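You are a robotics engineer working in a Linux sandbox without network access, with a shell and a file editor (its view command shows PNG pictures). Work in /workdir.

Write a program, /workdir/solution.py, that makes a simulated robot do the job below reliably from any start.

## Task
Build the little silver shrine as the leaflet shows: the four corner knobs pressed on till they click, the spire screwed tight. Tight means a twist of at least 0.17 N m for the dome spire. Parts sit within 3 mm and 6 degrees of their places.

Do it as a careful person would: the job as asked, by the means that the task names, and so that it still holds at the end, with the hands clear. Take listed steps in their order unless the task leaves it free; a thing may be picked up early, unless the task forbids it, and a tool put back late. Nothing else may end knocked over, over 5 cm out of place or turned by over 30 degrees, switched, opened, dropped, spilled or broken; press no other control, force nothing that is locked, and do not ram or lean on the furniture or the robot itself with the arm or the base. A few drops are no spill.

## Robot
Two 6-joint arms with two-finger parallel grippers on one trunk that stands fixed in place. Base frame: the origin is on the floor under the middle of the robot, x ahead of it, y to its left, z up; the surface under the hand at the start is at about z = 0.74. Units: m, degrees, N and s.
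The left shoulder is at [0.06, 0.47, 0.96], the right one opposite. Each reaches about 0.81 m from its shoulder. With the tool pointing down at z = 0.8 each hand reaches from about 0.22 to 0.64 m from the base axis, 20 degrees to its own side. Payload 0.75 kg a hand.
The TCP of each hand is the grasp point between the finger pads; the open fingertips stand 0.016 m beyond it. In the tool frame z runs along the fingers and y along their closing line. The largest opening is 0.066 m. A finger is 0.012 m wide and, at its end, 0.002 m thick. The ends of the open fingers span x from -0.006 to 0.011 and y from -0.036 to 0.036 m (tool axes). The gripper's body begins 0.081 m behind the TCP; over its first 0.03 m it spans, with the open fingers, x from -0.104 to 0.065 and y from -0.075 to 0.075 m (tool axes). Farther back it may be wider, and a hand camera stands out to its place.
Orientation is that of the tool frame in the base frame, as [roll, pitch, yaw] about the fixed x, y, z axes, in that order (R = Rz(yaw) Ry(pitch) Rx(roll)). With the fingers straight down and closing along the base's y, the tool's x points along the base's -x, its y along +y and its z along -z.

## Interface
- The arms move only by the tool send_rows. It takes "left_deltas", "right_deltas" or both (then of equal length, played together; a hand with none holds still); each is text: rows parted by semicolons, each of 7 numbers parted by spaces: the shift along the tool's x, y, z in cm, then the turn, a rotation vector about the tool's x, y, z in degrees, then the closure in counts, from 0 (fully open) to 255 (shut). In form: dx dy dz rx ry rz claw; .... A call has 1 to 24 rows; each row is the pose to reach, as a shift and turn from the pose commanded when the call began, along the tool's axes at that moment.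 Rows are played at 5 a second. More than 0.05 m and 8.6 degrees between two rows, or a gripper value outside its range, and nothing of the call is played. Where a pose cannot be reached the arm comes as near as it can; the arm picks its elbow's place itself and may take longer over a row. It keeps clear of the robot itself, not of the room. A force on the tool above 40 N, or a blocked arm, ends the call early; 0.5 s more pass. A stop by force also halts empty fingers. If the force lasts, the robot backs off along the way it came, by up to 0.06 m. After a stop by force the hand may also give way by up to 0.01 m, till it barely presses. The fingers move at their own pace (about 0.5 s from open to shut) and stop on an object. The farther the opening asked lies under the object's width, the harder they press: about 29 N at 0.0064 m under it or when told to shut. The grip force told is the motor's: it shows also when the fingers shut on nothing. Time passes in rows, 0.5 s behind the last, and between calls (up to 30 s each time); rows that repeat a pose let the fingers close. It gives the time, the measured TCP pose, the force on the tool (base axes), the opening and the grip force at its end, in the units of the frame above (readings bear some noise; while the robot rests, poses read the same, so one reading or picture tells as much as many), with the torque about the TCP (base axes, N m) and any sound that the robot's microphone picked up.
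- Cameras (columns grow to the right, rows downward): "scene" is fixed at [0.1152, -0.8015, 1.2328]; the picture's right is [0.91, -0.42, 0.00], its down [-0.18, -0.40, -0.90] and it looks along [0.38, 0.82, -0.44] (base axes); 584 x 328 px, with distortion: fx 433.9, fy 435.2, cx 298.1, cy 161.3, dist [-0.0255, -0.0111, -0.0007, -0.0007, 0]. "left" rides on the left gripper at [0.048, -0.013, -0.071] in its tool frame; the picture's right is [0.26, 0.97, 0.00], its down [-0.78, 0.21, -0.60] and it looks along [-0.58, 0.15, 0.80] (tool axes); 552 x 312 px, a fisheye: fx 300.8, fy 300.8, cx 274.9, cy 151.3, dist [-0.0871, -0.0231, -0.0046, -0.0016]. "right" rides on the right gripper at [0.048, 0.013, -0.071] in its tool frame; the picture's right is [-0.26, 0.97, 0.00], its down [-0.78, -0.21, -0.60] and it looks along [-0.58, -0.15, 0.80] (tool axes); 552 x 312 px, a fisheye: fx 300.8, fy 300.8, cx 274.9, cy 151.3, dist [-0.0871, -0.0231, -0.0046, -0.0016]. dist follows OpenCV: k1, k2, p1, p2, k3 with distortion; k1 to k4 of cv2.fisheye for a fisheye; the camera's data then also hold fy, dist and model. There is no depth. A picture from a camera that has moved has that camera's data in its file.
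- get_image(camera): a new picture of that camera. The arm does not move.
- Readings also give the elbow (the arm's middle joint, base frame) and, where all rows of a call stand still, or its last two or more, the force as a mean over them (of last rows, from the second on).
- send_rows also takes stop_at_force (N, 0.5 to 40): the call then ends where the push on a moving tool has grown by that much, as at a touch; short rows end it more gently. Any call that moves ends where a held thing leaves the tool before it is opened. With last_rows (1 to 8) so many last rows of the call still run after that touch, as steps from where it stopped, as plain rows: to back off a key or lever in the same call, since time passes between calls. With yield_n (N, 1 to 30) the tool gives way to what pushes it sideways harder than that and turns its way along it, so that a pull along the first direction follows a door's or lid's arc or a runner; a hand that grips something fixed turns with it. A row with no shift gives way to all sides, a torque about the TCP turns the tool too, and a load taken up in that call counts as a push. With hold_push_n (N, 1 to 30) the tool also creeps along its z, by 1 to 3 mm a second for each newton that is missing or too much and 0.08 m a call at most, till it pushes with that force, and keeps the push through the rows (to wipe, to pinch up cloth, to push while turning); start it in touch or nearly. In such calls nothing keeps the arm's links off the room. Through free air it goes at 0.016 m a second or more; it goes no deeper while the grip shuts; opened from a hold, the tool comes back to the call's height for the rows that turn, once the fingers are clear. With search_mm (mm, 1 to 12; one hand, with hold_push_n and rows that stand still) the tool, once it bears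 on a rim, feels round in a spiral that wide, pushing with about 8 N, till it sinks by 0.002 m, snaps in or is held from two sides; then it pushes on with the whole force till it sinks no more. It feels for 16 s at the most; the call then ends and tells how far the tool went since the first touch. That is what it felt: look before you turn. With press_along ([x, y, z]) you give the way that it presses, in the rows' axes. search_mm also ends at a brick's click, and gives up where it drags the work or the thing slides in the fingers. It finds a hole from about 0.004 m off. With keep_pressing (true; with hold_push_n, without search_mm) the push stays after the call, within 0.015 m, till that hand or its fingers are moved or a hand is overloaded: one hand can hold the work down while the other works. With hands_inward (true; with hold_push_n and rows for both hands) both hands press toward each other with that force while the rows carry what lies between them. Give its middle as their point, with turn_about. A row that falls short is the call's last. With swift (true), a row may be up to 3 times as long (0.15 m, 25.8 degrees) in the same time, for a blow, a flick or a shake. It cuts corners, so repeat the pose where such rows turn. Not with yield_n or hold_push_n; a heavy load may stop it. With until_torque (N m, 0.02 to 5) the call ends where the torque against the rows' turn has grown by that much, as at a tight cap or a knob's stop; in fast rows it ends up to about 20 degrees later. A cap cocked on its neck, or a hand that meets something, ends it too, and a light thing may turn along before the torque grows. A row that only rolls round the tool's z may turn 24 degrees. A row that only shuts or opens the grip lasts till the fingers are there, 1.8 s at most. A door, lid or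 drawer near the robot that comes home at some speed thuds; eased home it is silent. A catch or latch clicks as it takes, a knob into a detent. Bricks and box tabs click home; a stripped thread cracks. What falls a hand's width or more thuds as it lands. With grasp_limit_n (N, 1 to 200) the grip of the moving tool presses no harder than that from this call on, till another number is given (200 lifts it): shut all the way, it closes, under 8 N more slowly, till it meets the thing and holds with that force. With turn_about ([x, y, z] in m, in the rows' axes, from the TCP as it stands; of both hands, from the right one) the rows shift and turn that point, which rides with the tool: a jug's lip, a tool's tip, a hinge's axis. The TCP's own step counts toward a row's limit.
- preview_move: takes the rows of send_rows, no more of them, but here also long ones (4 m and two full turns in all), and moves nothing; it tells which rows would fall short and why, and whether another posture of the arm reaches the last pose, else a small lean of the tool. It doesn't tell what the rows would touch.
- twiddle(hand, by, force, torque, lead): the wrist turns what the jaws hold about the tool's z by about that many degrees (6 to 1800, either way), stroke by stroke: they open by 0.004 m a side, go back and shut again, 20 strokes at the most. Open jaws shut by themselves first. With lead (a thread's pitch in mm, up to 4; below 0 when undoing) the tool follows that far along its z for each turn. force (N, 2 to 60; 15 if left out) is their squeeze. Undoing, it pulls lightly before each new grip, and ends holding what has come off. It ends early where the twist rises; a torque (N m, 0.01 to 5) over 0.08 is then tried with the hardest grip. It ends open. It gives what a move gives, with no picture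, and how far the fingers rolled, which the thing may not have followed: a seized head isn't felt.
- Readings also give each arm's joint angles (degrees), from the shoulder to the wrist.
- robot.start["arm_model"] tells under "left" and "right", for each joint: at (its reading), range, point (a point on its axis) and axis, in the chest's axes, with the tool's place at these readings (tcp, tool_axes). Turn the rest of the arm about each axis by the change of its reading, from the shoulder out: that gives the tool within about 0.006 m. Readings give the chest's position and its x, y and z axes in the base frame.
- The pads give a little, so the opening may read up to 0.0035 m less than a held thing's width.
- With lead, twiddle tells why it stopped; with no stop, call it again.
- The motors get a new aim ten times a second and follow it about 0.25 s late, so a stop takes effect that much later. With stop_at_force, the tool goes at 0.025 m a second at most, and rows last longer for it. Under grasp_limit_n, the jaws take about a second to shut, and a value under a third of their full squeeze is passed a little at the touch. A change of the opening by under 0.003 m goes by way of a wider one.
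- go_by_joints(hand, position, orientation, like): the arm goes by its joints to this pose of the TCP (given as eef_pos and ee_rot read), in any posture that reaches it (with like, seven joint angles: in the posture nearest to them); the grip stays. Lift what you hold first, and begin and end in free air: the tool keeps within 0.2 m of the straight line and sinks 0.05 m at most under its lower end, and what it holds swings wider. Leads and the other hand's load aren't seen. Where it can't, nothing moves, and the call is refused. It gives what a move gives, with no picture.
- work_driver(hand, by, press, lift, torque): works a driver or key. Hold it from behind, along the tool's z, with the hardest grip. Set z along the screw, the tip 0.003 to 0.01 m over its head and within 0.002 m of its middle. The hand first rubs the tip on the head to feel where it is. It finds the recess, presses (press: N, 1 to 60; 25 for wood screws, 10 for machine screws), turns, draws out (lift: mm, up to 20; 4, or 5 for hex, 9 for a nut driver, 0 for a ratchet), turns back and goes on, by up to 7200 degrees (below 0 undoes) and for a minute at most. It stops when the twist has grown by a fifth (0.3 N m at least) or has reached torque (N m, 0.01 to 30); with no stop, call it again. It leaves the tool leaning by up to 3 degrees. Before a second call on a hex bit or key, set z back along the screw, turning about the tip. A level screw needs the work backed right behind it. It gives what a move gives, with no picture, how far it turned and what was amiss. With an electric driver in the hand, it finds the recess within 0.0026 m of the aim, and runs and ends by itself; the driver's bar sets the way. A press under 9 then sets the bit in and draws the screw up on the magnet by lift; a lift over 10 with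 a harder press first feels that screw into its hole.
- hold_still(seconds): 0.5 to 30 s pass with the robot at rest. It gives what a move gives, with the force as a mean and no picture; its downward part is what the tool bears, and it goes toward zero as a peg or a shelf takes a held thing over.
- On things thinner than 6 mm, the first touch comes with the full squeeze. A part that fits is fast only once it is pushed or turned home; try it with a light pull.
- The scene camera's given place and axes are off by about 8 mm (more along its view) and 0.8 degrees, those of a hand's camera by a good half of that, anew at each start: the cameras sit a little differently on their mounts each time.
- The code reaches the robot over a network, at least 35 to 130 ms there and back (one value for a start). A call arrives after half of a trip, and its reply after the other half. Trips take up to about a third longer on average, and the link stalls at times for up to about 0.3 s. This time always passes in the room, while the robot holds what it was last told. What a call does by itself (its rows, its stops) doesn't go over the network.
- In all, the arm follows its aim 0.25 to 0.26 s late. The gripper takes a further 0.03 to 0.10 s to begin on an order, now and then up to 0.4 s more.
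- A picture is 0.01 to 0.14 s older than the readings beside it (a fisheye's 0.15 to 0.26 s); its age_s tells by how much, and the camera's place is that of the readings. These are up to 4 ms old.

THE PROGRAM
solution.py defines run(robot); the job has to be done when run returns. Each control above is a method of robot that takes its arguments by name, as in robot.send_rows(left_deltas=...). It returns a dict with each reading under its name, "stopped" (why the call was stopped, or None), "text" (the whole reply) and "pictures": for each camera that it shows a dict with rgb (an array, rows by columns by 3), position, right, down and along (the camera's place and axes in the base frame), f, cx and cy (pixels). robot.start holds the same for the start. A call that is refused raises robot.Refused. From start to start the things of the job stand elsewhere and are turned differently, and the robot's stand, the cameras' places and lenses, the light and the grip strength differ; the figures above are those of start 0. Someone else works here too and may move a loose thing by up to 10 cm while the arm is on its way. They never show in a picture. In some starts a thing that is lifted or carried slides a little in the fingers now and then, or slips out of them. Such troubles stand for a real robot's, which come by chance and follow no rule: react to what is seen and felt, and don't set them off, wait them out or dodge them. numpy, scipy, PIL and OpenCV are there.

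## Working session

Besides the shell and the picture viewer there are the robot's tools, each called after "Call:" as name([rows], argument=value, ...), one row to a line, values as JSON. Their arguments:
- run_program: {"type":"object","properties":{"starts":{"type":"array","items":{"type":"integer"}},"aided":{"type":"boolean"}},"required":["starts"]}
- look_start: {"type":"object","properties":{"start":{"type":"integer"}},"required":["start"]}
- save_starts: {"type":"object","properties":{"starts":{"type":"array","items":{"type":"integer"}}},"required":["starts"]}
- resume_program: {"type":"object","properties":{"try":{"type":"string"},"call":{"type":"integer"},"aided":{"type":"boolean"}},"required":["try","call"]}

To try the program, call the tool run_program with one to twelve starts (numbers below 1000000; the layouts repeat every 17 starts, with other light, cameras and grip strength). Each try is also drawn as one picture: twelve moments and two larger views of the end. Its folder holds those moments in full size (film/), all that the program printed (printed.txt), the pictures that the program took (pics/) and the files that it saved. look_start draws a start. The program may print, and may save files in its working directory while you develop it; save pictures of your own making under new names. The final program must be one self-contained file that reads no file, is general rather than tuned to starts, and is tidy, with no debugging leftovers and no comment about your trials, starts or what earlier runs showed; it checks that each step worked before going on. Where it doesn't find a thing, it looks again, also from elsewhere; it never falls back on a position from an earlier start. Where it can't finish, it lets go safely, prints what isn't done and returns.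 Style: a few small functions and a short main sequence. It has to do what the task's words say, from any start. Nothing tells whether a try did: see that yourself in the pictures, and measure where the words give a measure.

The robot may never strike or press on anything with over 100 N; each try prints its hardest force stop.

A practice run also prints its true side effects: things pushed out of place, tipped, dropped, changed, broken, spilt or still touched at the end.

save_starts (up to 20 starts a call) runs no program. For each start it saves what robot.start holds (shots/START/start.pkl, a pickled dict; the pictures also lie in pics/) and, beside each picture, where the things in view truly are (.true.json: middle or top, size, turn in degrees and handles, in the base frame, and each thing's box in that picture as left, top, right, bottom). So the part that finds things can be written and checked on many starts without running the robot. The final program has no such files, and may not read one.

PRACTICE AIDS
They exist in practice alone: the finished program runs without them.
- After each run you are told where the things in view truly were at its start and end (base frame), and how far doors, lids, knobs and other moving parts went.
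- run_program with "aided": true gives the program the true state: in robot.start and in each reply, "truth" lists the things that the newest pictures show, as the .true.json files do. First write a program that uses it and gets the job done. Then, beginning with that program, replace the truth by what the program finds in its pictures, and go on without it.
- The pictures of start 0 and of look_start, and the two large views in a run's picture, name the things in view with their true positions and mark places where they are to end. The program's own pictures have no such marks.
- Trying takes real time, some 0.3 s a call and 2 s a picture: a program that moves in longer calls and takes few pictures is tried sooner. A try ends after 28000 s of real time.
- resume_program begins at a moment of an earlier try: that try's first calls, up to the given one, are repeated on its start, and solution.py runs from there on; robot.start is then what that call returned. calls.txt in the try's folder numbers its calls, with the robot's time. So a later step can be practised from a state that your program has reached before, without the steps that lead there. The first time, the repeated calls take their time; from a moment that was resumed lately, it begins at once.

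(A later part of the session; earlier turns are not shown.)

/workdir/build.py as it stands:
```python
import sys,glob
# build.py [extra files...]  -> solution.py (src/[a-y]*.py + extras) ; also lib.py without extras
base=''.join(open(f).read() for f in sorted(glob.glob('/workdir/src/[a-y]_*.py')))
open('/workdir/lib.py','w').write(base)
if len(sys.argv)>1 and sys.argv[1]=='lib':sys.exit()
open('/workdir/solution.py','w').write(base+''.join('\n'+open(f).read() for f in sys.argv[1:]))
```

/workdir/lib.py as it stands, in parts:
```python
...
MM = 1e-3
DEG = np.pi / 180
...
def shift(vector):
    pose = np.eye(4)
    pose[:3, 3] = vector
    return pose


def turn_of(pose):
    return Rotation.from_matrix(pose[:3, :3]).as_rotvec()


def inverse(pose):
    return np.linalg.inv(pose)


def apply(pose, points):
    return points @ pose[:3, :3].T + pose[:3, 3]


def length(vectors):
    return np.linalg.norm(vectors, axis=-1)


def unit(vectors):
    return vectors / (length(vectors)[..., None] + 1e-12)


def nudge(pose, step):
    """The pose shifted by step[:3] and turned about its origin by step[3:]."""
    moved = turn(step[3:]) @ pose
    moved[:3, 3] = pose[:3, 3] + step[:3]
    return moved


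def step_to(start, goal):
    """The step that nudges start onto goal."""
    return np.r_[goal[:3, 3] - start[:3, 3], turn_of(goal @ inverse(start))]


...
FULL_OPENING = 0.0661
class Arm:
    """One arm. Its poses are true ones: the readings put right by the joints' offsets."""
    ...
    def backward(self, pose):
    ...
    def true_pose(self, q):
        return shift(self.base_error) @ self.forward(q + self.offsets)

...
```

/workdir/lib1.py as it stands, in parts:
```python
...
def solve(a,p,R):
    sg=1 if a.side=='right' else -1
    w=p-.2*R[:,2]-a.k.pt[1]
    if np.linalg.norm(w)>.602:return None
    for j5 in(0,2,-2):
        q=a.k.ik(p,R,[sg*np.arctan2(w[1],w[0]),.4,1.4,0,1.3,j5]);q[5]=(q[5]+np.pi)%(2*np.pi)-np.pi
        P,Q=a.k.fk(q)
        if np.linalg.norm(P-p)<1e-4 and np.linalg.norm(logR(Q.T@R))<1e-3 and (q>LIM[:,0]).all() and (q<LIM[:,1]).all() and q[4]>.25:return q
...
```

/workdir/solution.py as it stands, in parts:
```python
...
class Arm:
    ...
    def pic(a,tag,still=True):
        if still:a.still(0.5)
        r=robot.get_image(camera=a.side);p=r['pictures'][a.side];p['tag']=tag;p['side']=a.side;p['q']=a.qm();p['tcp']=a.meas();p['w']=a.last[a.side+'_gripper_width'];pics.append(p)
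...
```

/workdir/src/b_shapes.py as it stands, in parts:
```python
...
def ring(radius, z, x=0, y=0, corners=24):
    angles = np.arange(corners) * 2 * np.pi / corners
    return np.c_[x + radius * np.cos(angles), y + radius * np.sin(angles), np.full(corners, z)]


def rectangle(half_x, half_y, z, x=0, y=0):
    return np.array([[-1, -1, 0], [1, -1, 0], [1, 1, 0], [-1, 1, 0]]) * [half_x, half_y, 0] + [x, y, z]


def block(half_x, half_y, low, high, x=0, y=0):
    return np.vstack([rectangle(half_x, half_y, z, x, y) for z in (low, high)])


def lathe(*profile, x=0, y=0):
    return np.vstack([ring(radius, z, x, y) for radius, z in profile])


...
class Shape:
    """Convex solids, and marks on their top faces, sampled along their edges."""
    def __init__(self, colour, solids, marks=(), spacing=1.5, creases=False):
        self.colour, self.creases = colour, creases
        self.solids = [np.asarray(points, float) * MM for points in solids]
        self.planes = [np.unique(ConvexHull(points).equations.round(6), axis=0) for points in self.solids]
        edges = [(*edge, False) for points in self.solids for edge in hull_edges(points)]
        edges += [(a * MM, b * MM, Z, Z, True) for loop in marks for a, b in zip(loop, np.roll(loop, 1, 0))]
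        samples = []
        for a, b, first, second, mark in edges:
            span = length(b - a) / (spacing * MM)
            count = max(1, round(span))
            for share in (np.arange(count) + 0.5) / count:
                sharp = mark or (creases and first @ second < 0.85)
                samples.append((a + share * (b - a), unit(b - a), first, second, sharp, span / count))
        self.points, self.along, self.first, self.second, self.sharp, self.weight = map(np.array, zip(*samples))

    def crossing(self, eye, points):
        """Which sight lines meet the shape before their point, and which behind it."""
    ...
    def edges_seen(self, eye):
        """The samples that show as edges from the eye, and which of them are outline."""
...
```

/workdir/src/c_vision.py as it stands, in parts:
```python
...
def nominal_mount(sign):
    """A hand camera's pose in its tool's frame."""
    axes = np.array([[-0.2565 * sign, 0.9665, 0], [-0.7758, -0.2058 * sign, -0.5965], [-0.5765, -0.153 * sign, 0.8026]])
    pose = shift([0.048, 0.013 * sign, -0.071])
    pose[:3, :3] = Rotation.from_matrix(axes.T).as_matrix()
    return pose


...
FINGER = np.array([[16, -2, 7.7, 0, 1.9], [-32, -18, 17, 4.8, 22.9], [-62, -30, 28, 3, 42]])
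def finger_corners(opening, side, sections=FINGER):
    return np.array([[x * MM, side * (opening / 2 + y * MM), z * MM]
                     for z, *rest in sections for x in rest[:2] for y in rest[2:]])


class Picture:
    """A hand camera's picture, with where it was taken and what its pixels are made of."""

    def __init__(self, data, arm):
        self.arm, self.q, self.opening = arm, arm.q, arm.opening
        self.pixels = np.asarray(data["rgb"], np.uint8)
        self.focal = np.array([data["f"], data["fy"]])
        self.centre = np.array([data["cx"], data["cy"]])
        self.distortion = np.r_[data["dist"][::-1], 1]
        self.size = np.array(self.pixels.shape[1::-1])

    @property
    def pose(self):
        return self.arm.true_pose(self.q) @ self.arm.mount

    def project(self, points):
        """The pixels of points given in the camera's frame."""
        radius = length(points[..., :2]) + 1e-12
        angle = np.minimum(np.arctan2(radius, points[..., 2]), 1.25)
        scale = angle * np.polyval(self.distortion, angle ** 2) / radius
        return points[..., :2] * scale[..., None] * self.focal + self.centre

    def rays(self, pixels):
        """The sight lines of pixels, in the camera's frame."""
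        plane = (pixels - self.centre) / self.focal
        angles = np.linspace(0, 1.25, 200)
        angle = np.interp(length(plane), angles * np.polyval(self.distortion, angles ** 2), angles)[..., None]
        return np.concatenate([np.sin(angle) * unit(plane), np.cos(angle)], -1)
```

View /workdir/v/a.png

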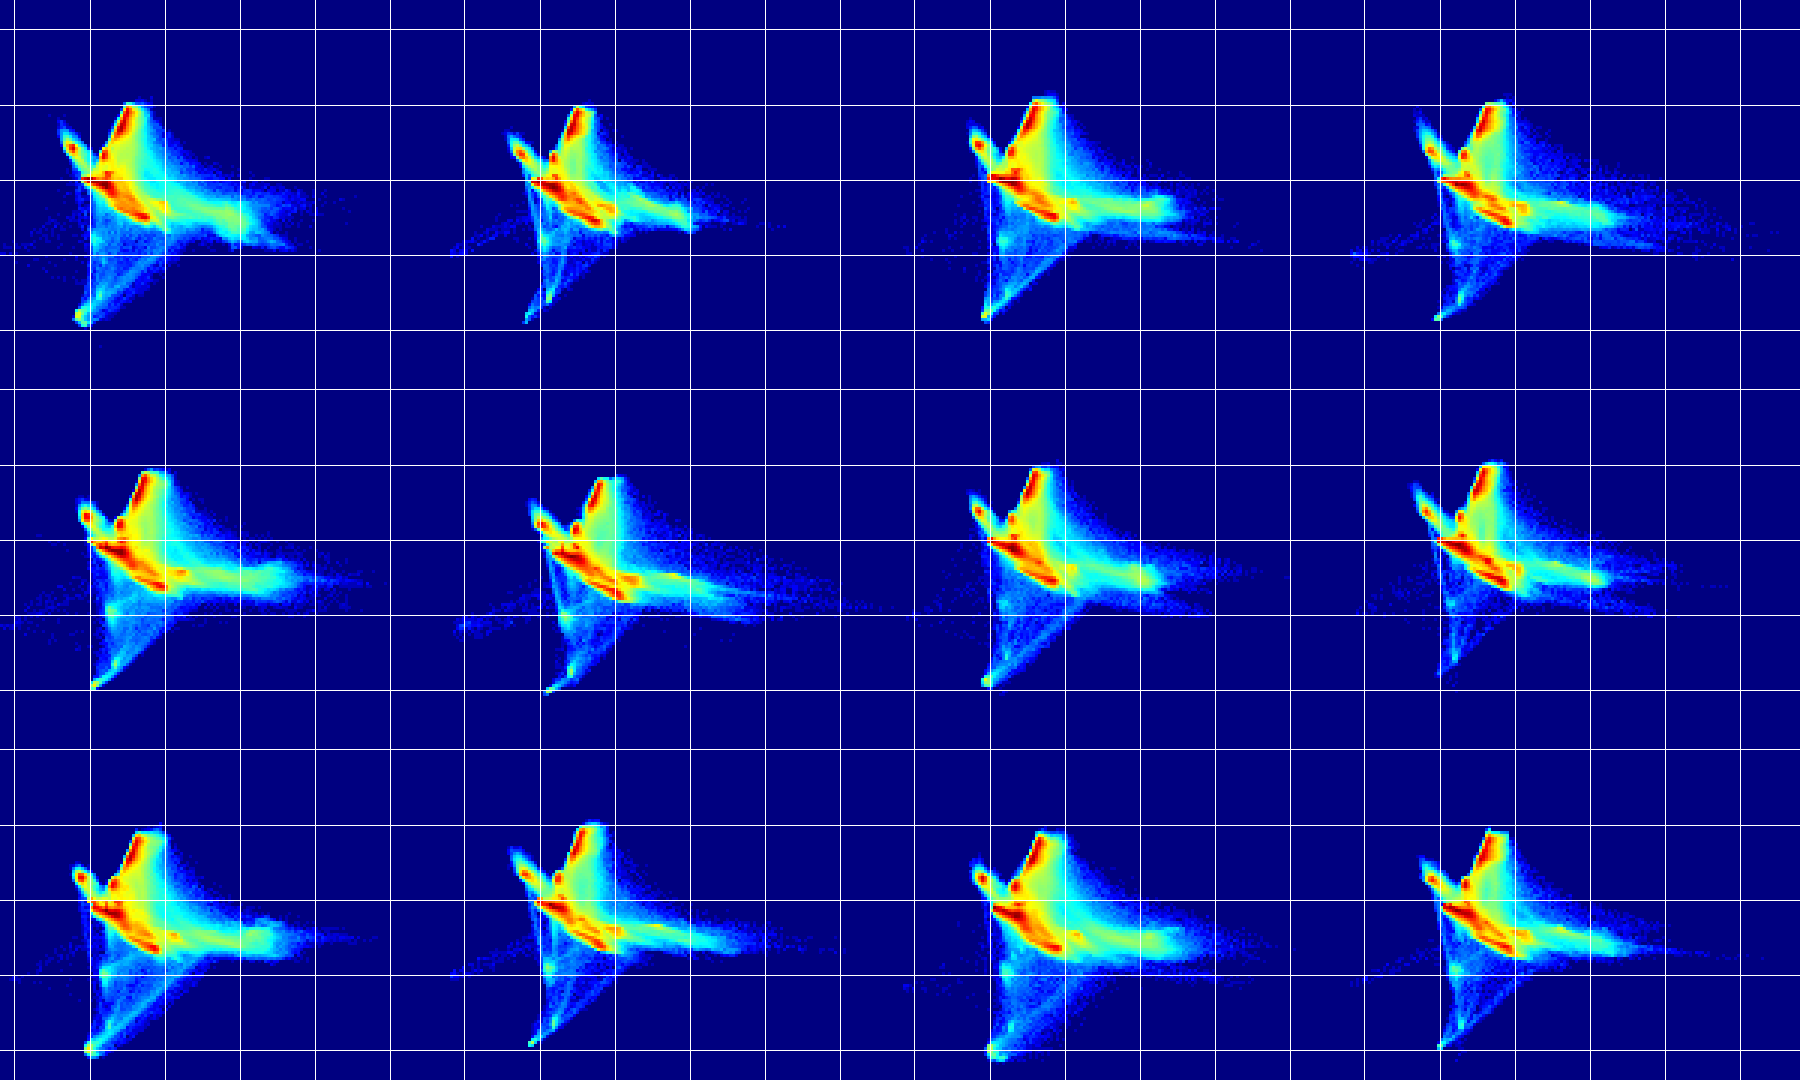

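```bash
cd /workdir/src; export OMP_NUM_THREADS=1; python3 - <<'E'
s=open('c_vision.py').read()
s=s[:s.index('class Picture')]
s+='''def ramp(values, start, end):
    return np.clip((values - start) / (end - start), 0, 1).astype(np.float32)


def sample(image, pixels):
    flat = pixels.reshape(len(pixels), -1, 2).astype(np.float32)
    values = cv2.remap(image, flat, None, cv2.INTER_LINEAR, borderMode=cv2.BORDER_REPLICATE)
    return values.reshape(pixels.shape[:-1] + image.shape[2:])


class Picture:
    """A hand camera's picture, with where it was taken and what its pixels are made of."""

    def __init__(self, data, arm):
        self.arm, self.q, self.opening = arm, arm.q, arm.opening
        self.focal = np.array([data["f"], data["fy"]])
        self.centre = np.array([data["cx"], data["cy"]])
        self.distortion = np.r_[data["dist"][::-1], 1]
        self.rgb = np.asarray(data["rgb"], np.float32)
        self.size = np.array(self.rgb.shape[1::-1])
        self.free = self.beside_fingers()
        self.made_of = self.materials()

    @property
    def pose(self):
        return self.arm.true_pose(self.q) @ self.arm.mount

    def project(self, points):
        """The pixels of points given in the camera's frame."""
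        radius = length(points[..., :2]) + 1e-12
        angle = np.minimum(np.arctan2(radius, points[..., 2]), 1.25)
        scale = angle * np.polyval(self.distortion, angle ** 2) / radius
        return points[..., :2] * scale[..., None] * self.focal + self.centre

    def rays(self, pixels):
        """The sight lines of pixels, in the camera's frame."""
        plane = (pixels - self.centre) / self.focal
        angles = np.linspace(0, 1.25, 200)
        angle = np.interp(length(plane), angles * np.polyval(self.distortion, angles ** 2), angles)[..., None]
        return np.concatenate([np.sin(angle) * unit(plane), np.cos(angle)], -1)

    def finger_pixels(self, sections):
        covered = np.zeros(self.rgb.shape[:2], np.uint8)
        for side in (-1, 1):
            for pair in zip(sections, sections[1:]):
                corners = apply(inverse(self.arm.mount), finger_corners(self.opening, side, pair))
                hull = cv2.convexHull((corners[:, :2] / corners[:, 2:].clip(0.004)).astype(np.float32))[:, 0]
                loop = np.vstack([np.linspace(a, b, 12) for a, b in zip(hull, np.roll(hull, -1, 0))])
                cv2.fillPoly(covered, [self.project(np.c_[loop, np.ones(len(loop))]).round().astype(np.int32)], 1)
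        return covered

    def beside_fingers(self):
        """One where the picture shows the room, zero on the fingers and around the lens's circle."""
        free = 1 - cv2.dilate(self.finger_pixels(FINGER), np.ones((7, 7), np.uint8))
        free &= cv2.circle(np.zeros_like(free), self.centre.round().astype(int).tolist(), 268, 1, -1)
        return cv2.copyMakeBorder(free[3:-3, 3:-3], 3, 3, 3, 3, cv2.BORDER_CONSTANT).astype(np.float32)

    def materials(self):
        """How much each pixel looks like each material, with the grey fingers as white balance."""
        smooth = cv2.GaussianBlur(self.rgb, (0, 0), 0.7)
        logs = np.log(smooth + 6)
        warm, yellow, bright = logs[..., 0] - logs[..., 1], logs[..., 1] - logs[..., 2], smooth.max(2)
        fingers = (self.finger_pixels(FINGER[:2]) > 0) & (bright < 80) & (warm > -0.1)
        if fingers.sum() > 500:
            warm, yellow = warm - np.median(warm[fingers]), yellow - np.median(yellow[fingers])
        gold = ramp(yellow, 0.36, 0.62) * ramp(warm, -0.16, -0.04)
        grey = ramp(np.hypot(warm, yellow), 0.19, 0.11)
        return {"gold": np.maximum(gold, ramp(warm, 0.42, 0.6)), "red": ramp(warm, 0.42, 0.6),
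                "silver": grey * ramp(bright, 45, 75), "felt": ramp(warm, -0.2, -0.3),
                "dark": ramp(bright, 95, 60)}


class Trace:
    """The edges that a shape at a pose should show in a picture."""

    def __init__(self, picture, camera, shape, pose, screens=(), masked=True):
        self.picture, self.shape, self.view = picture, shape, inverse(camera)
        index, self.outline = shape.edges_seen(apply(inverse(pose), camera[:3, 3]))
        self.points = apply(pose, shape.points[index])
        self.pixels = self.project(self.points)
        along = self.project(self.points + 0.1 * MM * shape.along[index] @ pose[:3, :3].T) - self.pixels
        outward = self.project(self.points + 0.1 * MM * (shape.first + shape.second)[index] @ pose[:3, :3].T)
        self.normals = unit(along[:, ::-1] * [1, -1])
        self.normals *= np.where(((outward - self.pixels) * self.normals).sum(1) < 0, -1, 1)[:, None]
        self.weight = np.minimum(length(along) * 10 * shape.spacing * shape.weight[index] / 3, 1)
        self.whole = self.weight.sum() + 1e-9
        if len(index):
            inside = ((self.pixels > 3) & (self.pixels < picture.size - 4)).all(1)
            self.weight *= inside * (sample(picture.free, self.pixels) if masked else 1)
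        for screen, place in screens:
            self.weight *= ~screen.crossing(apply(inverse(place), camera[:3, 3]), apply(inverse(place), self.points))[0]
        keep = self.weight > 0
        self.points, self.pixels, self.normals, self.outline, self.weight = (
            values[keep] for values in (self.points, self.pixels, self.normals, self.outline, self.weight))

    def project(self, points):
        return self.picture.project(apply(self.view, points))

    def matches(self, spread):
        """How far out along each normal the picture has the edge (pixels), and how clear it is."""
        steps = np.arange(-np.ceil(2.5 * spread) - 3, np.ceil(2.5 * spread) + 3.1, 0.5)
        line = self.pixels[:, None] + steps[:, None] * self.normals[:, None]
        across = self.normals[:, None, ::-1] * [1, -1]
        colours = sum(sample(self.picture.rgb, line + side * across) for side in (-1, 0, 1)) / 3
        material = sample(self.picture.made_of[self.shape.colour], line)
        slope = length(colours[:, 6:-4] - colours[:, 4:-6])
        inner, outer = material[:, :-10], material[:, 10:]
        fitting = np.where(self.outline[:, None], (0.15 + inner) * (1.3 - outer) / 1.5, 0.5)
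        fitting *= np.where(self.outline[:, None] & (self.shape.colour == "gold"), inner > outer + 0.2, 1)
        clearness = (slope ** 2 / (slope ** 2 + 10 ** 2) * fitting)[:, 1:-1]
        peak = (slope[:, 1:-1] >= slope[:, :-2]) & (slope[:, 1:-1] > slope[:, 2:])
        score = peak * clearness * slope[:, 1:-1] ** 0.3 * np.exp(-0.5 * (steps[6:-6] / spread) ** 2)
        rows, best = np.arange(len(score)), score.argmax(1)
        before, top, after = (slope[rows, best + k] for k in range(3))
        offset = steps[6 + best] + 0.25 * (before - after) / np.minimum(before - 2 * top + after, -1e-6)
        return offset, np.minimum(2 * clearness[rows, best], 1) * (score[rows, best] > 0)

    def best_shift(self, reach):
        """The sideways step (pixels) at which the outline best parts the material from the rest."""
        every = np.flatnonzero(self.outline)[::1 + self.outline.sum() // 120]
        if len(every) < 4:
            return np.zeros(2), 0
        steps = np.linspace(-reach, reach, 2 * min(int(reach / 1.5) + 1, 16) + 1)
        shifts = np.stack(np.meshgrid(steps, steps), -1).reshape(-1, 2)
        gap = max(2, steps[1] - steps[0])
        material = cv2.GaussianBlur(self.picture.made_of[self.shape.colour], (0, 0), gap / 2)
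        places = self.pixels[every] + shifts[:, None]
        contrast = sample(material, places - gap * self.normals[every]) - sample(material, places + gap * self.normals[every])
        scores = (contrast * sample(self.picture.free, places)) @ self.weight[every] / self.weight[every].sum()
        best = np.argmax(scores - 0.05 * (length(shifts) / reach) ** 2)
        return shifts[best], scores[best]

    def jacobian(self, origin):
        """How the edges move along their normals as the shape is nudged."""
        motions = [step[:3] + np.cross(step[3:], self.points - origin) for step in np.eye(6)]
        return np.stack([((self.project(self.points + 1e-5 * motion) - self.pixels) * self.normals).sum(1) / 1e-5
                         for motion in motions], 1)


class Fit:
    """A pose that lays a shape's edges on a picture's.

    slack is how far the pose may be from the guess, by the six parts of a step; reach is how many
    pixels aside the shape is sought first. score is the share of edges found, seen the share in view.
    """

    def __init__(self, picture, shape, guess, slack, reach=0, camera=None, spreads=(4, 3, 2, 1.3, 1.1), **options):
        camera = picture.pose if camera is None else camera
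        prior = np.diag(np.asarray(slack, float) ** -2) if np.ndim(slack) == 1 else np.linalg.inv(slack)
        self.pose, self.score, self.seen, self.information = guess, 0, 0, prior
        for count, spread in enumerate(((reach,) if reach else ()) + tuple(spreads)):
            trace = Trace(picture, camera, shape, self.pose, **options)
            if len(trace.points) < 6:
                self.score = self.seen = 0
                return
            if reach and count == 0:
                offset, clearness, spread = trace.normals @ trace.best_shift(reach)[0], 1, 3
            else:
                offset, clearness = trace.matches(spread)
            jacobian, pull = trace.jacobian(self.pose[:3, 3]), prior @ step_to(self.pose, guess)
            step = np.zeros(6)
            for again in range(4):
                miss = offset - jacobian @ step
                outlier = (miss / (0.6 * spread)) ** 2 * (again > 0)
                weighted = jacobian.T * (trace.weight * clearness / (1 + outlier) ** 2 / spread ** 2)
                self.information = weighted @ jacobian + prior
                step = np.linalg.solve(self.information, weighted @ offset + pull)
            self.pose = nudge(self.pose, step)
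        self.score = trace.weight @ (clearness * (abs(miss) < 0.9)) / trace.weight.sum()
        self.seen = trace.weight.sum() / trace.whole

'''
open('c_vision.py','w').write(s)
s=open('b_shapes.py').read().replace("self.colour, self.creases = colour, creases","self.colour, self.spacing, self.creases = colour, spacing, creases");open('b_shapes.py','w').write(s)
E
cat > e_parts.py <<'E'

# ------------------------------------------------------------------- parts
# Each part's frame stands on the middle of its foot. The plinth's steps are at its -y side.

CORNERS = [(x, y) for y in (37, -37) for x in (-47, 47)]

PLINTH = Shape("silver",
               [block(70, 60, 0, 8), block(60, 50, 8, 22), block(66, 56, 22, 26), block(22, 14, 0, 10, y=-64),
                block(22, 8.8, 10, 18, y=-58.8), lathe((2.9, 26), (2.9, 35), y=-4.5), block(23.4, 5, 26, 38, y=41)]
               + [block(5, 16.3, 26, 38, x=x) for x in (-51.5, 51.5)]
               + [lathe((10.2, 26), (10.2, 38), x=x, y=y) for x, y in CORNERS],
               [rectangle(21, 2.4, 38, y=41)] + [rectangle(2.4, 13.9, 38, x=x) for x in (-51.5, 51.5)]
               + [ring(5.6, 38, x, y) for x, y in CORNERS], spacing=2.5, creases=True)

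E
cat > f_calibration.py <<'E'

# ------------------------------------------------------------- calibration

def find_mount(arm, pictures):
    """Finds the camera's place on the hand from the outline of the open fingers."""
    fingers = Shape("dark", [finger_corners(FULL_OPENING, side, FINGER[:2]) / MM for side in (-1, 1)], spacing=1)
    fingers.weight[fingers.points[:, 2] < -0.030] = 0
    rgb = np.mean([picture.rgb for picture in pictures], 0)
    first = pictures[0]
    mean = Picture({"rgb": rgb, "f": first.focal[0], "fy": first.focal[1], "cx": first.centre[0],
                    "cy": first.centre[1], "dist": first.distortion[-2::-1]}, arm)
    mean.free[:] = 1
    nominal = nominal_mount(arm.sign)
    fits = [Fit(mean, fingers, shift(depth * MM * nominal[:3, 2]), [6 * MM] * 3 + [0.4 * DEG] * 3, reach=30,
                camera=nominal, spreads=(6, 4, 3, 2, 1.5, 1.2), masked=False) for depth in (-6, 0, 6)]
    best = max(fits, key=lambda fit: fit.score)
    arm.mount = inverse(best.pose) @ nominal
    return best

E
cd ..; python3 build.py lib; cat > dev.py <<'E'
from lib import *
import pickle,json,glob,time
np.set_printoptions(precision=2,suppress=True,linewidth=200)
def fake(side,start=0):
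    class R: pass
    R.start=pickle.load(open(f'/workdir/shots/{start%17}/start.pkl','rb'));return Arm(R,side)
def overlay(pic,items,sc=3,pad=15,camera=None,full=False,text='',**kw):
    cam=pic.pose if camera is None else camera
    T=[Trace(pic,cam,s,p,**kw) for s,p in items];A=np.vstack([t.pixels for t in T]+[np.zeros((0,2))])
    if full or not len(A):x0,y0,x1,y1=0,0,552,312
    else:x0,y0=np.maximum(A.min(0)-pad,0).astype(int);x1,y1=(A.max(0)+pad).astype(int)
    im=cv2.resize(pic.rgb[y0:y1,x0:x1,::-1].astype(np.uint8),None,fx=sc,fy=sc,interpolation=cv2.INTER_CUBIC)
    for t in T:
        for u,o in zip(t.pixels,t.outline):cv2.circle(im,tuple(((u-[x0,y0]+.5)*sc*4-2).astype(int)),3,(255,0,255) if o else (255,128,0),-1,cv2.LINE_AA,2)
    if text:cv2.putText(im,text,(3,14),0,.5,(0,255,255),1)
    return im
def sheet(ims,cols,f='/workdir/v/a.png'):
    h=max(i.shape[0] for i in ims);w=max(i.shape[1] for i in ims);rows=(len(ims)+cols-1)//cols
    M=np.zeros((rows*h,cols*w,3),np.uint8)
    for k,i in enumerate(ims): M[k//cols*h:k//cols*h+i.shape[0],k%cols*w:k%cols*w+i.shape[1]]=i
    cv2.imwrite(f,M)
def truth(start):
    th={}
    for c in ['scene','left','right']:
        for t in json.load(open(f'/workdir/shots/{start%17}/pics/000_{c}.true.json'))['things']: th[(t['name'],tuple(t['centre']))]=t
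    return [th[k] for k in sorted(th)]
def oldpic(arm,p):
    arm.q=arm.backward(np.block([[p['tcp'][1],p['tcp'][0][:,None]],[0,0,0,1]]));arm.opening=p['w'];return Picture(p,arm)
def vec(T):return np.r_[T[:3,3]/MM,turn_of(T)/DEG]
E
cat > t7.py <<'E'
from dev import *
ims=[];d,M=pickle.load(open('finger.pkl','rb'))
for g,run in enumerate((3,19,38,57,76,95)):
  L,P=pickle.load(open(f'runs/006_start{run}/log.pkl','rb'))
  for h,(side,ks) in enumerate((('right',range(7,47)),('left',range(54,74)))):
    a=fake(side);out=[]
    for sub in(ks[0:12:2],ks[7::2][:6]):
        a.mount=nominal_mount(a.sign);t=time.time();pics=[oldpic(a,P[k]) for k in sub];f=find_mount(a,pics)
        out+=[step_to(nominal_mount(a.sign),a.mount)/([MM]*3+[DEG]*3),round(f.score,2)]
    print(run,side,*out,M[2*g+h,:3],round(time.time()-t,2))
    if g<3:
        p=oldpic(a,P[ks[3]] if g else P[ks[0]-4]);im=p.rgb[...,::-1]*(.6+.4*p.free[...,None])+40*(1-p.free[...,None]);ims+=[im.astype(np.uint8),(np.dstack([p.made_of['silver'],p.made_of['felt']*.3,p.made_of['gold']])*255*p.free[...,None]).astype(np.uint8)]
sheet(ims,4)
E
python3 t7.py
```

```text
3 right [ 2.85  1.19 -4.    0.05  0.14  0.3 ] 0.86 [ 2.84  1.11 -3.95  0.02  0.14  0.26] 0.85 [ 2.8   0.8  -2.14] 0.32
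3 left [ 1.8   4.09 -9.63 -0.02 -0.05 -0.31] 0.84 [ 1.88  4.05 -9.73 -0.06 -0.08 -0.32] 0.84 [ 1.48  4.03 -6.33] 0.28
19 right [ 0.65 -3.55 -4.29  0.18  0.    0.02] 0.86 [ 0.54 -3.53 -4.06  0.16  0.03  0.02] 0.84 [ 0.1  -3.78 -1.22] 0.27
19 left [ 0.48 -0.14  2.15 -0.32 -0.13  0.13] 0.81 [ 0.53 -0.2   2.01 -0.36 -0.13  0.12] 0.84 [0.38 0.35 4.17] 0.26
38 right [-4.13 -3.71 -2.95  0.01  0.33  0.34] 0.8 [-4.25 -3.75 -2.79  0.02  0.41  0.31] 0.81 [-3.57 -1.72 -0.87] 0.32
38 left [-0.29 -4.23 -2.2  -0.28  0.04  0.16] 0.79 [-0.29 -4.28 -2.3  -0.32  0.06  0.14] 0.82 [-0.32 -3.3  -0.2 ] 0.3
57 right [ 3.11 -0.36 -8.48  0.15  0.19 -0.  ] 0.86 [ 3.14 -0.36 -8.54  0.15  0.19 -0.01] 0.86 [ 2.47 -0.87 -5.29] 0.36
57 left [-1.54 -3.45 -0.85 -0.38 -0.33  0.11] 0.81 [-1.46 -3.35 -0.91 -0.35 -0.38  0.15] 0.8 [-1.31 -3.    0.95] 0.39
76 right [-5.29 -0.54  1.87  0.02  0.44  0.16] 0.82 [-5.28 -0.47  2.    0.08  0.41  0.17] 0.8 [-5.55 -0.73  4.39] 0.37
76 left [ 0.81 -3.13 -3.42 -0.18  0.28 -0.08] 0.82 [ 0.88 -3.1  -3.64 -0.2   0.28 -0.05] 0.85 [ 0.69 -2.47 -1.42] 0.27
95 right [ 0.78  0.02 -3.53  0.25  0.07 -0.14] 0.81 [ 0.82 -0.03 -3.56  0.26  0.06 -0.18] 0.87 [-0.07 -0.01  0.05] 0.31
95 left [-0.16 -1.95 -3.18 -0.17 -0.15 -0.17] 0.84 [-0.1  -2.01 -3.34 -0.2  -0.15 -0.2 ] 0.84 [-0.65 -0.97  0.79] 0.29
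```

View /workdir/v/a.png

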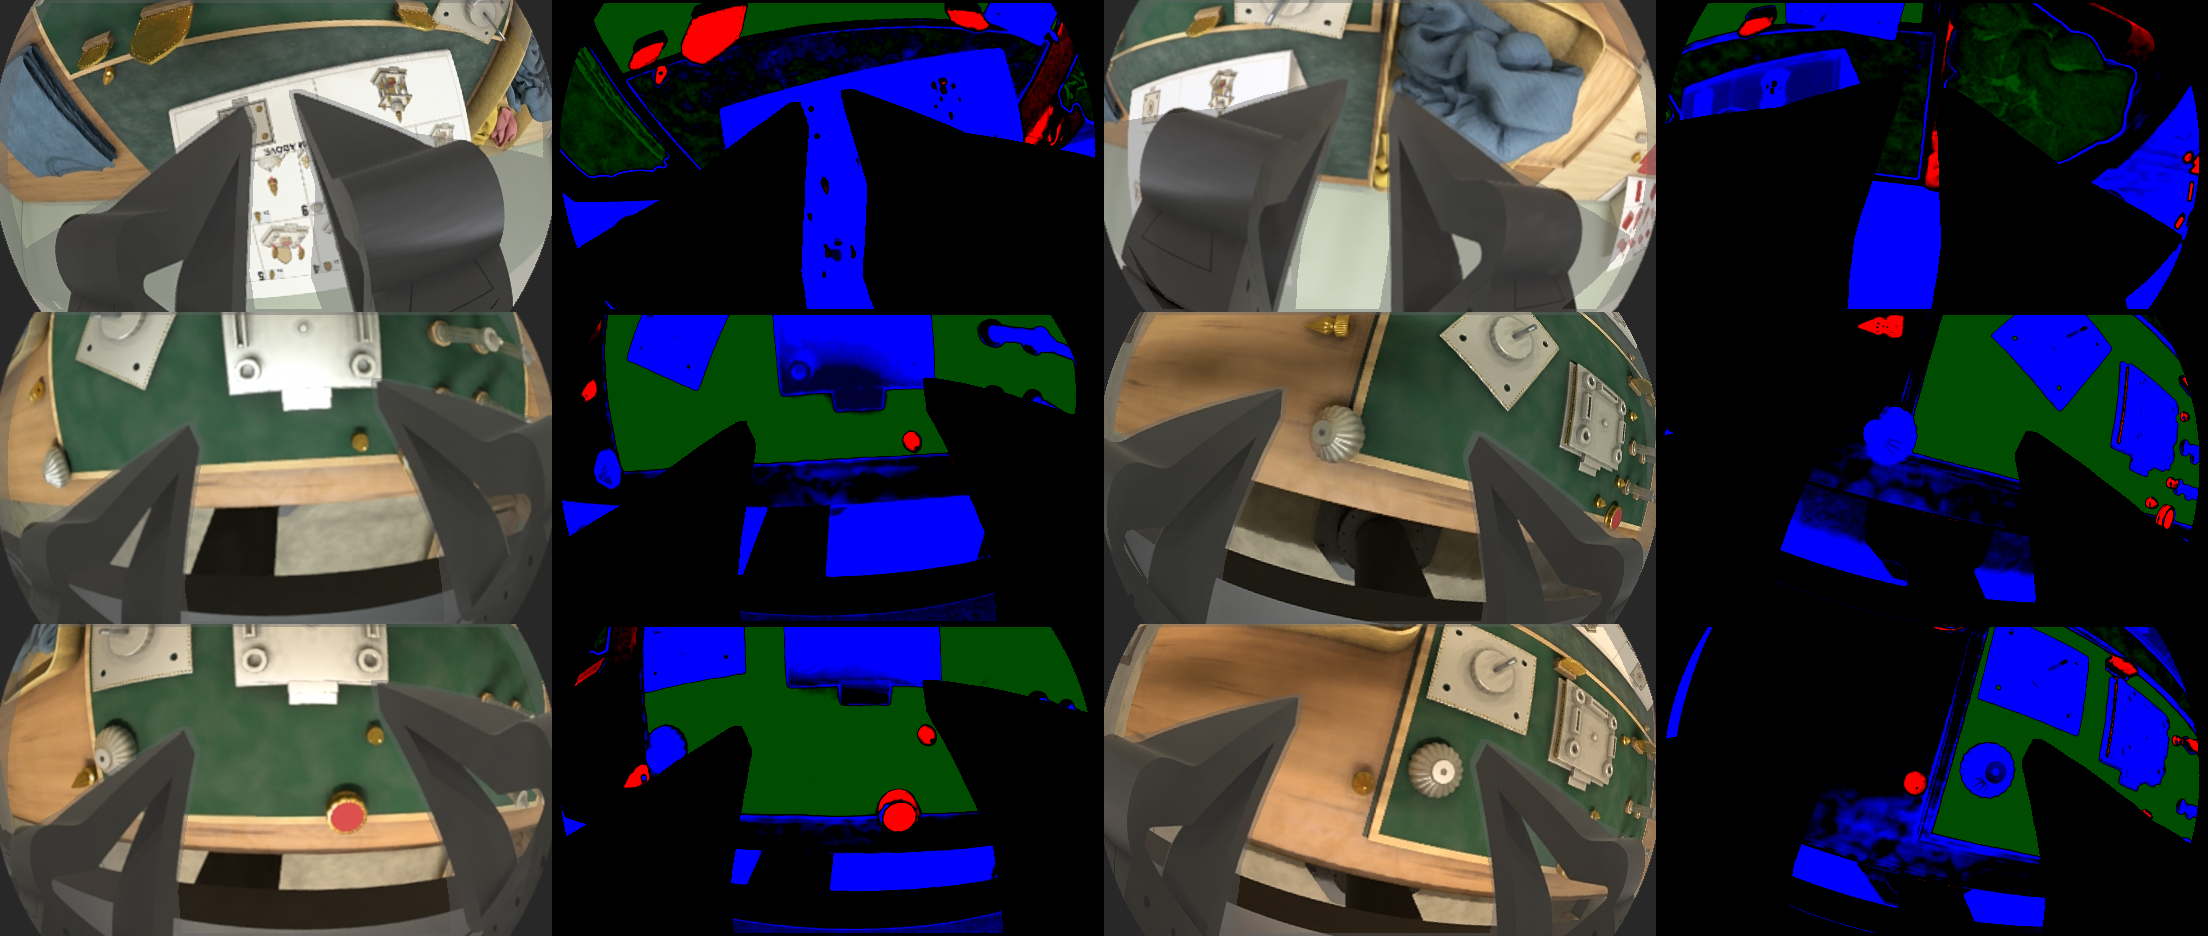

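```bash
cd /workdir; export OMP_NUM_THREADS=1; cat > t8.py <<'E'
from dev import *
import lib
print(pickle.load(open('finger.pkl','rb'))[0])
G=[]
for run in(3,19,38,57,76,95):
  L,P=pickle.load(open(f'runs/006_start{run}/log.pkl','rb'))
  for side,ks,fs in(('right',range(7,47),(1,2,3)),('left',range(54,74),(48,49,50))):
    a=fake(side);pics=[oldpic(a,P[k]) for k in ks[::3]];find_mount(a,pics)
    m=dict(P[ks[0]]);m['rgb']=np.mean([p.rgb for p in pics],0);m['w']=FULL_OPENING
    W=[oldpic(a,x) for x in [m]+[P[k] for k in fs]]
    for w in W:w.free[:]=1
    G.append((a,W))
print([w.opening for w in G[0][1]],[w.opening for w in G[3][1]])
def corners(d,w,s):
    xt0,xt1,tt,xb0,xb1,tb,yi,xo0,xo1,yb,zt=d
    V=np.array([[xt0,yi,zt],[xt1,yi,zt],[xt1,tt,zt],[xt0,tt,zt],[xb0,yb,-32],[xb1,yb,-32],[xo1,tb,-32],[xo0,tb,-32]]);V[:,1]=s*(V[:,1]+w/2e-3);return V
d=np.array([-2,7.7,1.9,-18,16,22.9,0,-17,17,4.8,16.]);M=np.array([step_to(nominal_mount(a.sign),a.mount) for a,W in G])/([MM]*3+[DEG]*3)
EDG=[(0,1),(1,2),(2,3),(3,0),(0,4),(1,5),(2,6),(3,7)]
def cam(g,m):return nudge(nominal_mount(G[g][0].sign),m*([MM]*3+[DEG]*3))
def pts(S,d,s,p,C):
    V=corners(d,p.opening,s)*MM;a,b,t=S[:,0].astype(int),S[:,1].astype(int),S[:,2:];Q=V[a]*(1-t)+V[b]*t
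    return p.project(apply(inverse(C),Q)),p.project(apply(inverse(C),Q+(V[b]-V[a])*.01))
for sig in(4,3,2,1.5,1.2):
    obs=[]
    for g,(a,W) in enumerate(G):
        for p in W:
            for s in(-1,1):
                C=cam(g,M[g]);V=corners(d,p.opening,s)*MM;Q=apply(inverse(C),V);h=ConvexHull(Q[:,:2]/Q[:,2:]).vertices;S=[]
                for i,j in zip(h,np.roll(h,1)):
                    if (i,j) in EDG or (j,i) in EDG: n=max(1,int(length(V[i]-V[j])/MM));S+=[(i,j,t) for t in (np.arange(n)+.5)/n]
                S=np.array(S);uv,u2=pts(S,d,s,p,C);t=u2-uv;n=unit(np.c_[t[:,1],-t[:,0]]);n*=np.sign(((uv-uv.mean(0))*n).sum(1))[:,None]
                ok=(uv[:,1]<305)&(uv[:,0]<540);S,uv,n=S[ok],uv[ok],n[ok]
                T=Trace.__new__(Trace);T.picture=p;T.pixels=uv;T.normals=n;T.outline=np.ones(len(n),bool);T.shape=type('s',(),{'colour':'dark'})
                e,w=T.matches(sig);obs.append((g,p,s,S,uv+e[:,None]*n,n,np.sqrt(w)))
    def res(x):
        d=x[:11];M=x[11:].reshape(-1,6)
        return np.concatenate([((pts(S,d,s,p,cam(g,M[g]))[0]-u)*n).sum(1)*w for g,p,s,S,u,n,w in obs]+[(M/[3,3,3,.4,.4,.4]).ravel()*2,[(d[3]-d[7]),(d[4]-d[8]),(d[10]-16)*100],M.mean(0)*[10,10,0,30,30,30]])
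    x=least_squares(res,np.r_[d,M.ravel()],loss='cauchy',f_scale=sig/2,max_nfev=4).x;d=x[:11];M=x[11:].reshape(-1,6)
    print(sig,d,np.median(abs(res(x))))
print(M,M.mean(0))
E
python3 t8.py
```

```text
[ -2.05   7.73   1.86 -19.32  15.06  22.89  -0.05 -15.22  17.39   4.78]
[0.0661, 0.0503, 0.0331, 0.0168] [0.0661, 0.0498, 0.033, 0.017]
4 [ -2.19   8.46   1.93 -19.32  16.05  22.43   0.59 -17.06  17.78   4.88  15.98] 0.2457452310480632
3 [ -2.19   8.46   1.93 -19.32  16.05  22.43   0.59 -17.06  17.78   4.88  15.98] 0.24214322159596846
2 [ -2.19   8.46   1.93 -19.32  16.05  22.43   0.59 -17.06  17.78   4.88  15.98] 0.23847785592044818
1.5 [ -2.19   8.46   1.93 -19.32  16.05  22.43   0.59 -17.06  17.78   4.88  15.98] 0.23716937005449543
1.2 [ -2.19   8.46   1.93 -19.32  16.05  22.43   0.59 -17.06  17.78   4.88  15.98] 0.23650214076016748
[[ 2.98  0.89 -3.6  -0.3   0.46  0.29]
 [ 1.92  4.7  -8.64  0.29  0.12 -0.21]
 [ 0.44 -4.16 -3.01 -0.29  0.33 -0.04]
 [ 0.67  0.33  2.71  0.03  0.12  0.19]
 [-4.43 -4.09 -1.53 -0.29  0.76  0.31]
 [ 0.03 -3.48 -1.9   0.32  0.27  0.24]
 [ 2.92 -1.23 -7.48 -0.36  0.54 -0.13]
 [-1.06 -3.24 -0.58 -0.1  -0.23  0.11]
 [-5.35 -0.67  3.09 -0.2   0.74  0.19]
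 [ 0.81 -2.67 -2.88  0.17  0.67 -0.01]
 [ 0.27 -0.31 -1.7   0.02  0.48 -0.18]
 [ 0.03 -1.14 -2.43  0.37  0.04 -0.04]] [-0.06 -1.26 -2.33 -0.03  0.36  0.06]
```

```bash
cd /workdir; export OMP_NUM_THREADS=1; sed -i "s/x=least_squares(res,np.r_\[d,M.ravel()\],loss='cauchy',f_scale=sig\/2,max_nfev=4).x/x=gn(res,np.r_[d,M.ravel()],sig)/" t8.py; sed -i 's/^for sig in(4,3,2,1.5,1.2):/def gn(res,x,sig):\n    r=res(x);J=np.stack([(res(x+1e-3*e)-r)*1e3 for e in np.eye(len(x))],1);dx=0*x\n    for k in range(5):\n        w=1\/(1+((r+J@dx)\/(sig\/2))**2);w[-81:]=1;dx=-np.linalg.solve(J.T@(J*w[:,None]),J.T@(w*r))\n    return x+dx\nfor sig in(4,3,2,1.5,1.2,1.2):/' t8.py; python3 t8.py
```

```text
[ -2.05   7.73   1.86 -19.32  15.06  22.89  -0.05 -15.22  17.39   4.78]
[0.0661, 0.0503, 0.0331, 0.0168] [0.0661, 0.0498, 0.033, 0.017]
4 [ -1.9    8.03   1.84 -19.13  17.51  22.85   0.17 -19.13  17.51   4.91  16.  ] 0.17809261565286727
3 [ -1.88   8.09   1.85 -19.16  17.53  22.91   0.13 -19.16  17.53   4.9   16.  ] 0.1716669404077884
2 [ -1.81   8.13   1.86 -19.16  17.56  22.96   0.09 -19.16  17.56   4.89  16.  ] 0.16563669432755823
1.5 [ -1.78   8.14   1.88 -19.16  17.57  22.98   0.08 -19.16  17.57   4.88  16.  ] 0.1641300323580485
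1.2 [ -1.77   8.14   1.89 -19.16  17.58  22.98   0.07 -19.16  17.58   4.88  16.  ] 0.1632194530401479
1.2 [ -1.77   8.14   1.88 -19.16  17.58  22.98   0.07 -19.16  17.58   4.88  16.  ] 0.1635428048891266
[[ 3.01  1.09 -2.64 -0.03  0.08  0.3 ]
 [ 2.    4.68 -7.72  0.21 -0.25 -0.17]
 [ 0.55 -3.91 -2.25 -0.02 -0.05 -0.02]
 [ 0.66  0.22  3.6  -0.15 -0.23  0.21]
 [-4.29 -3.67 -0.96  0.05  0.37  0.4 ]
 [-0.01 -3.6  -0.97  0.05 -0.04  0.29]
 [ 3.07 -0.83 -6.71 -0.07  0.15 -0.06]
 [-1.18 -3.29  0.45 -0.29 -0.52  0.13]
 [-5.24 -0.37  3.66  0.14  0.36  0.24]
 [ 0.9  -2.71 -2.01 -0.    0.28  0.03]
 [ 0.43  0.23 -1.14  0.39  0.09 -0.03]
 [ 0.09 -1.23 -1.66  0.19 -0.3  -0.  ]] [-0.   -1.12 -1.53  0.04 -0.    0.11]
```

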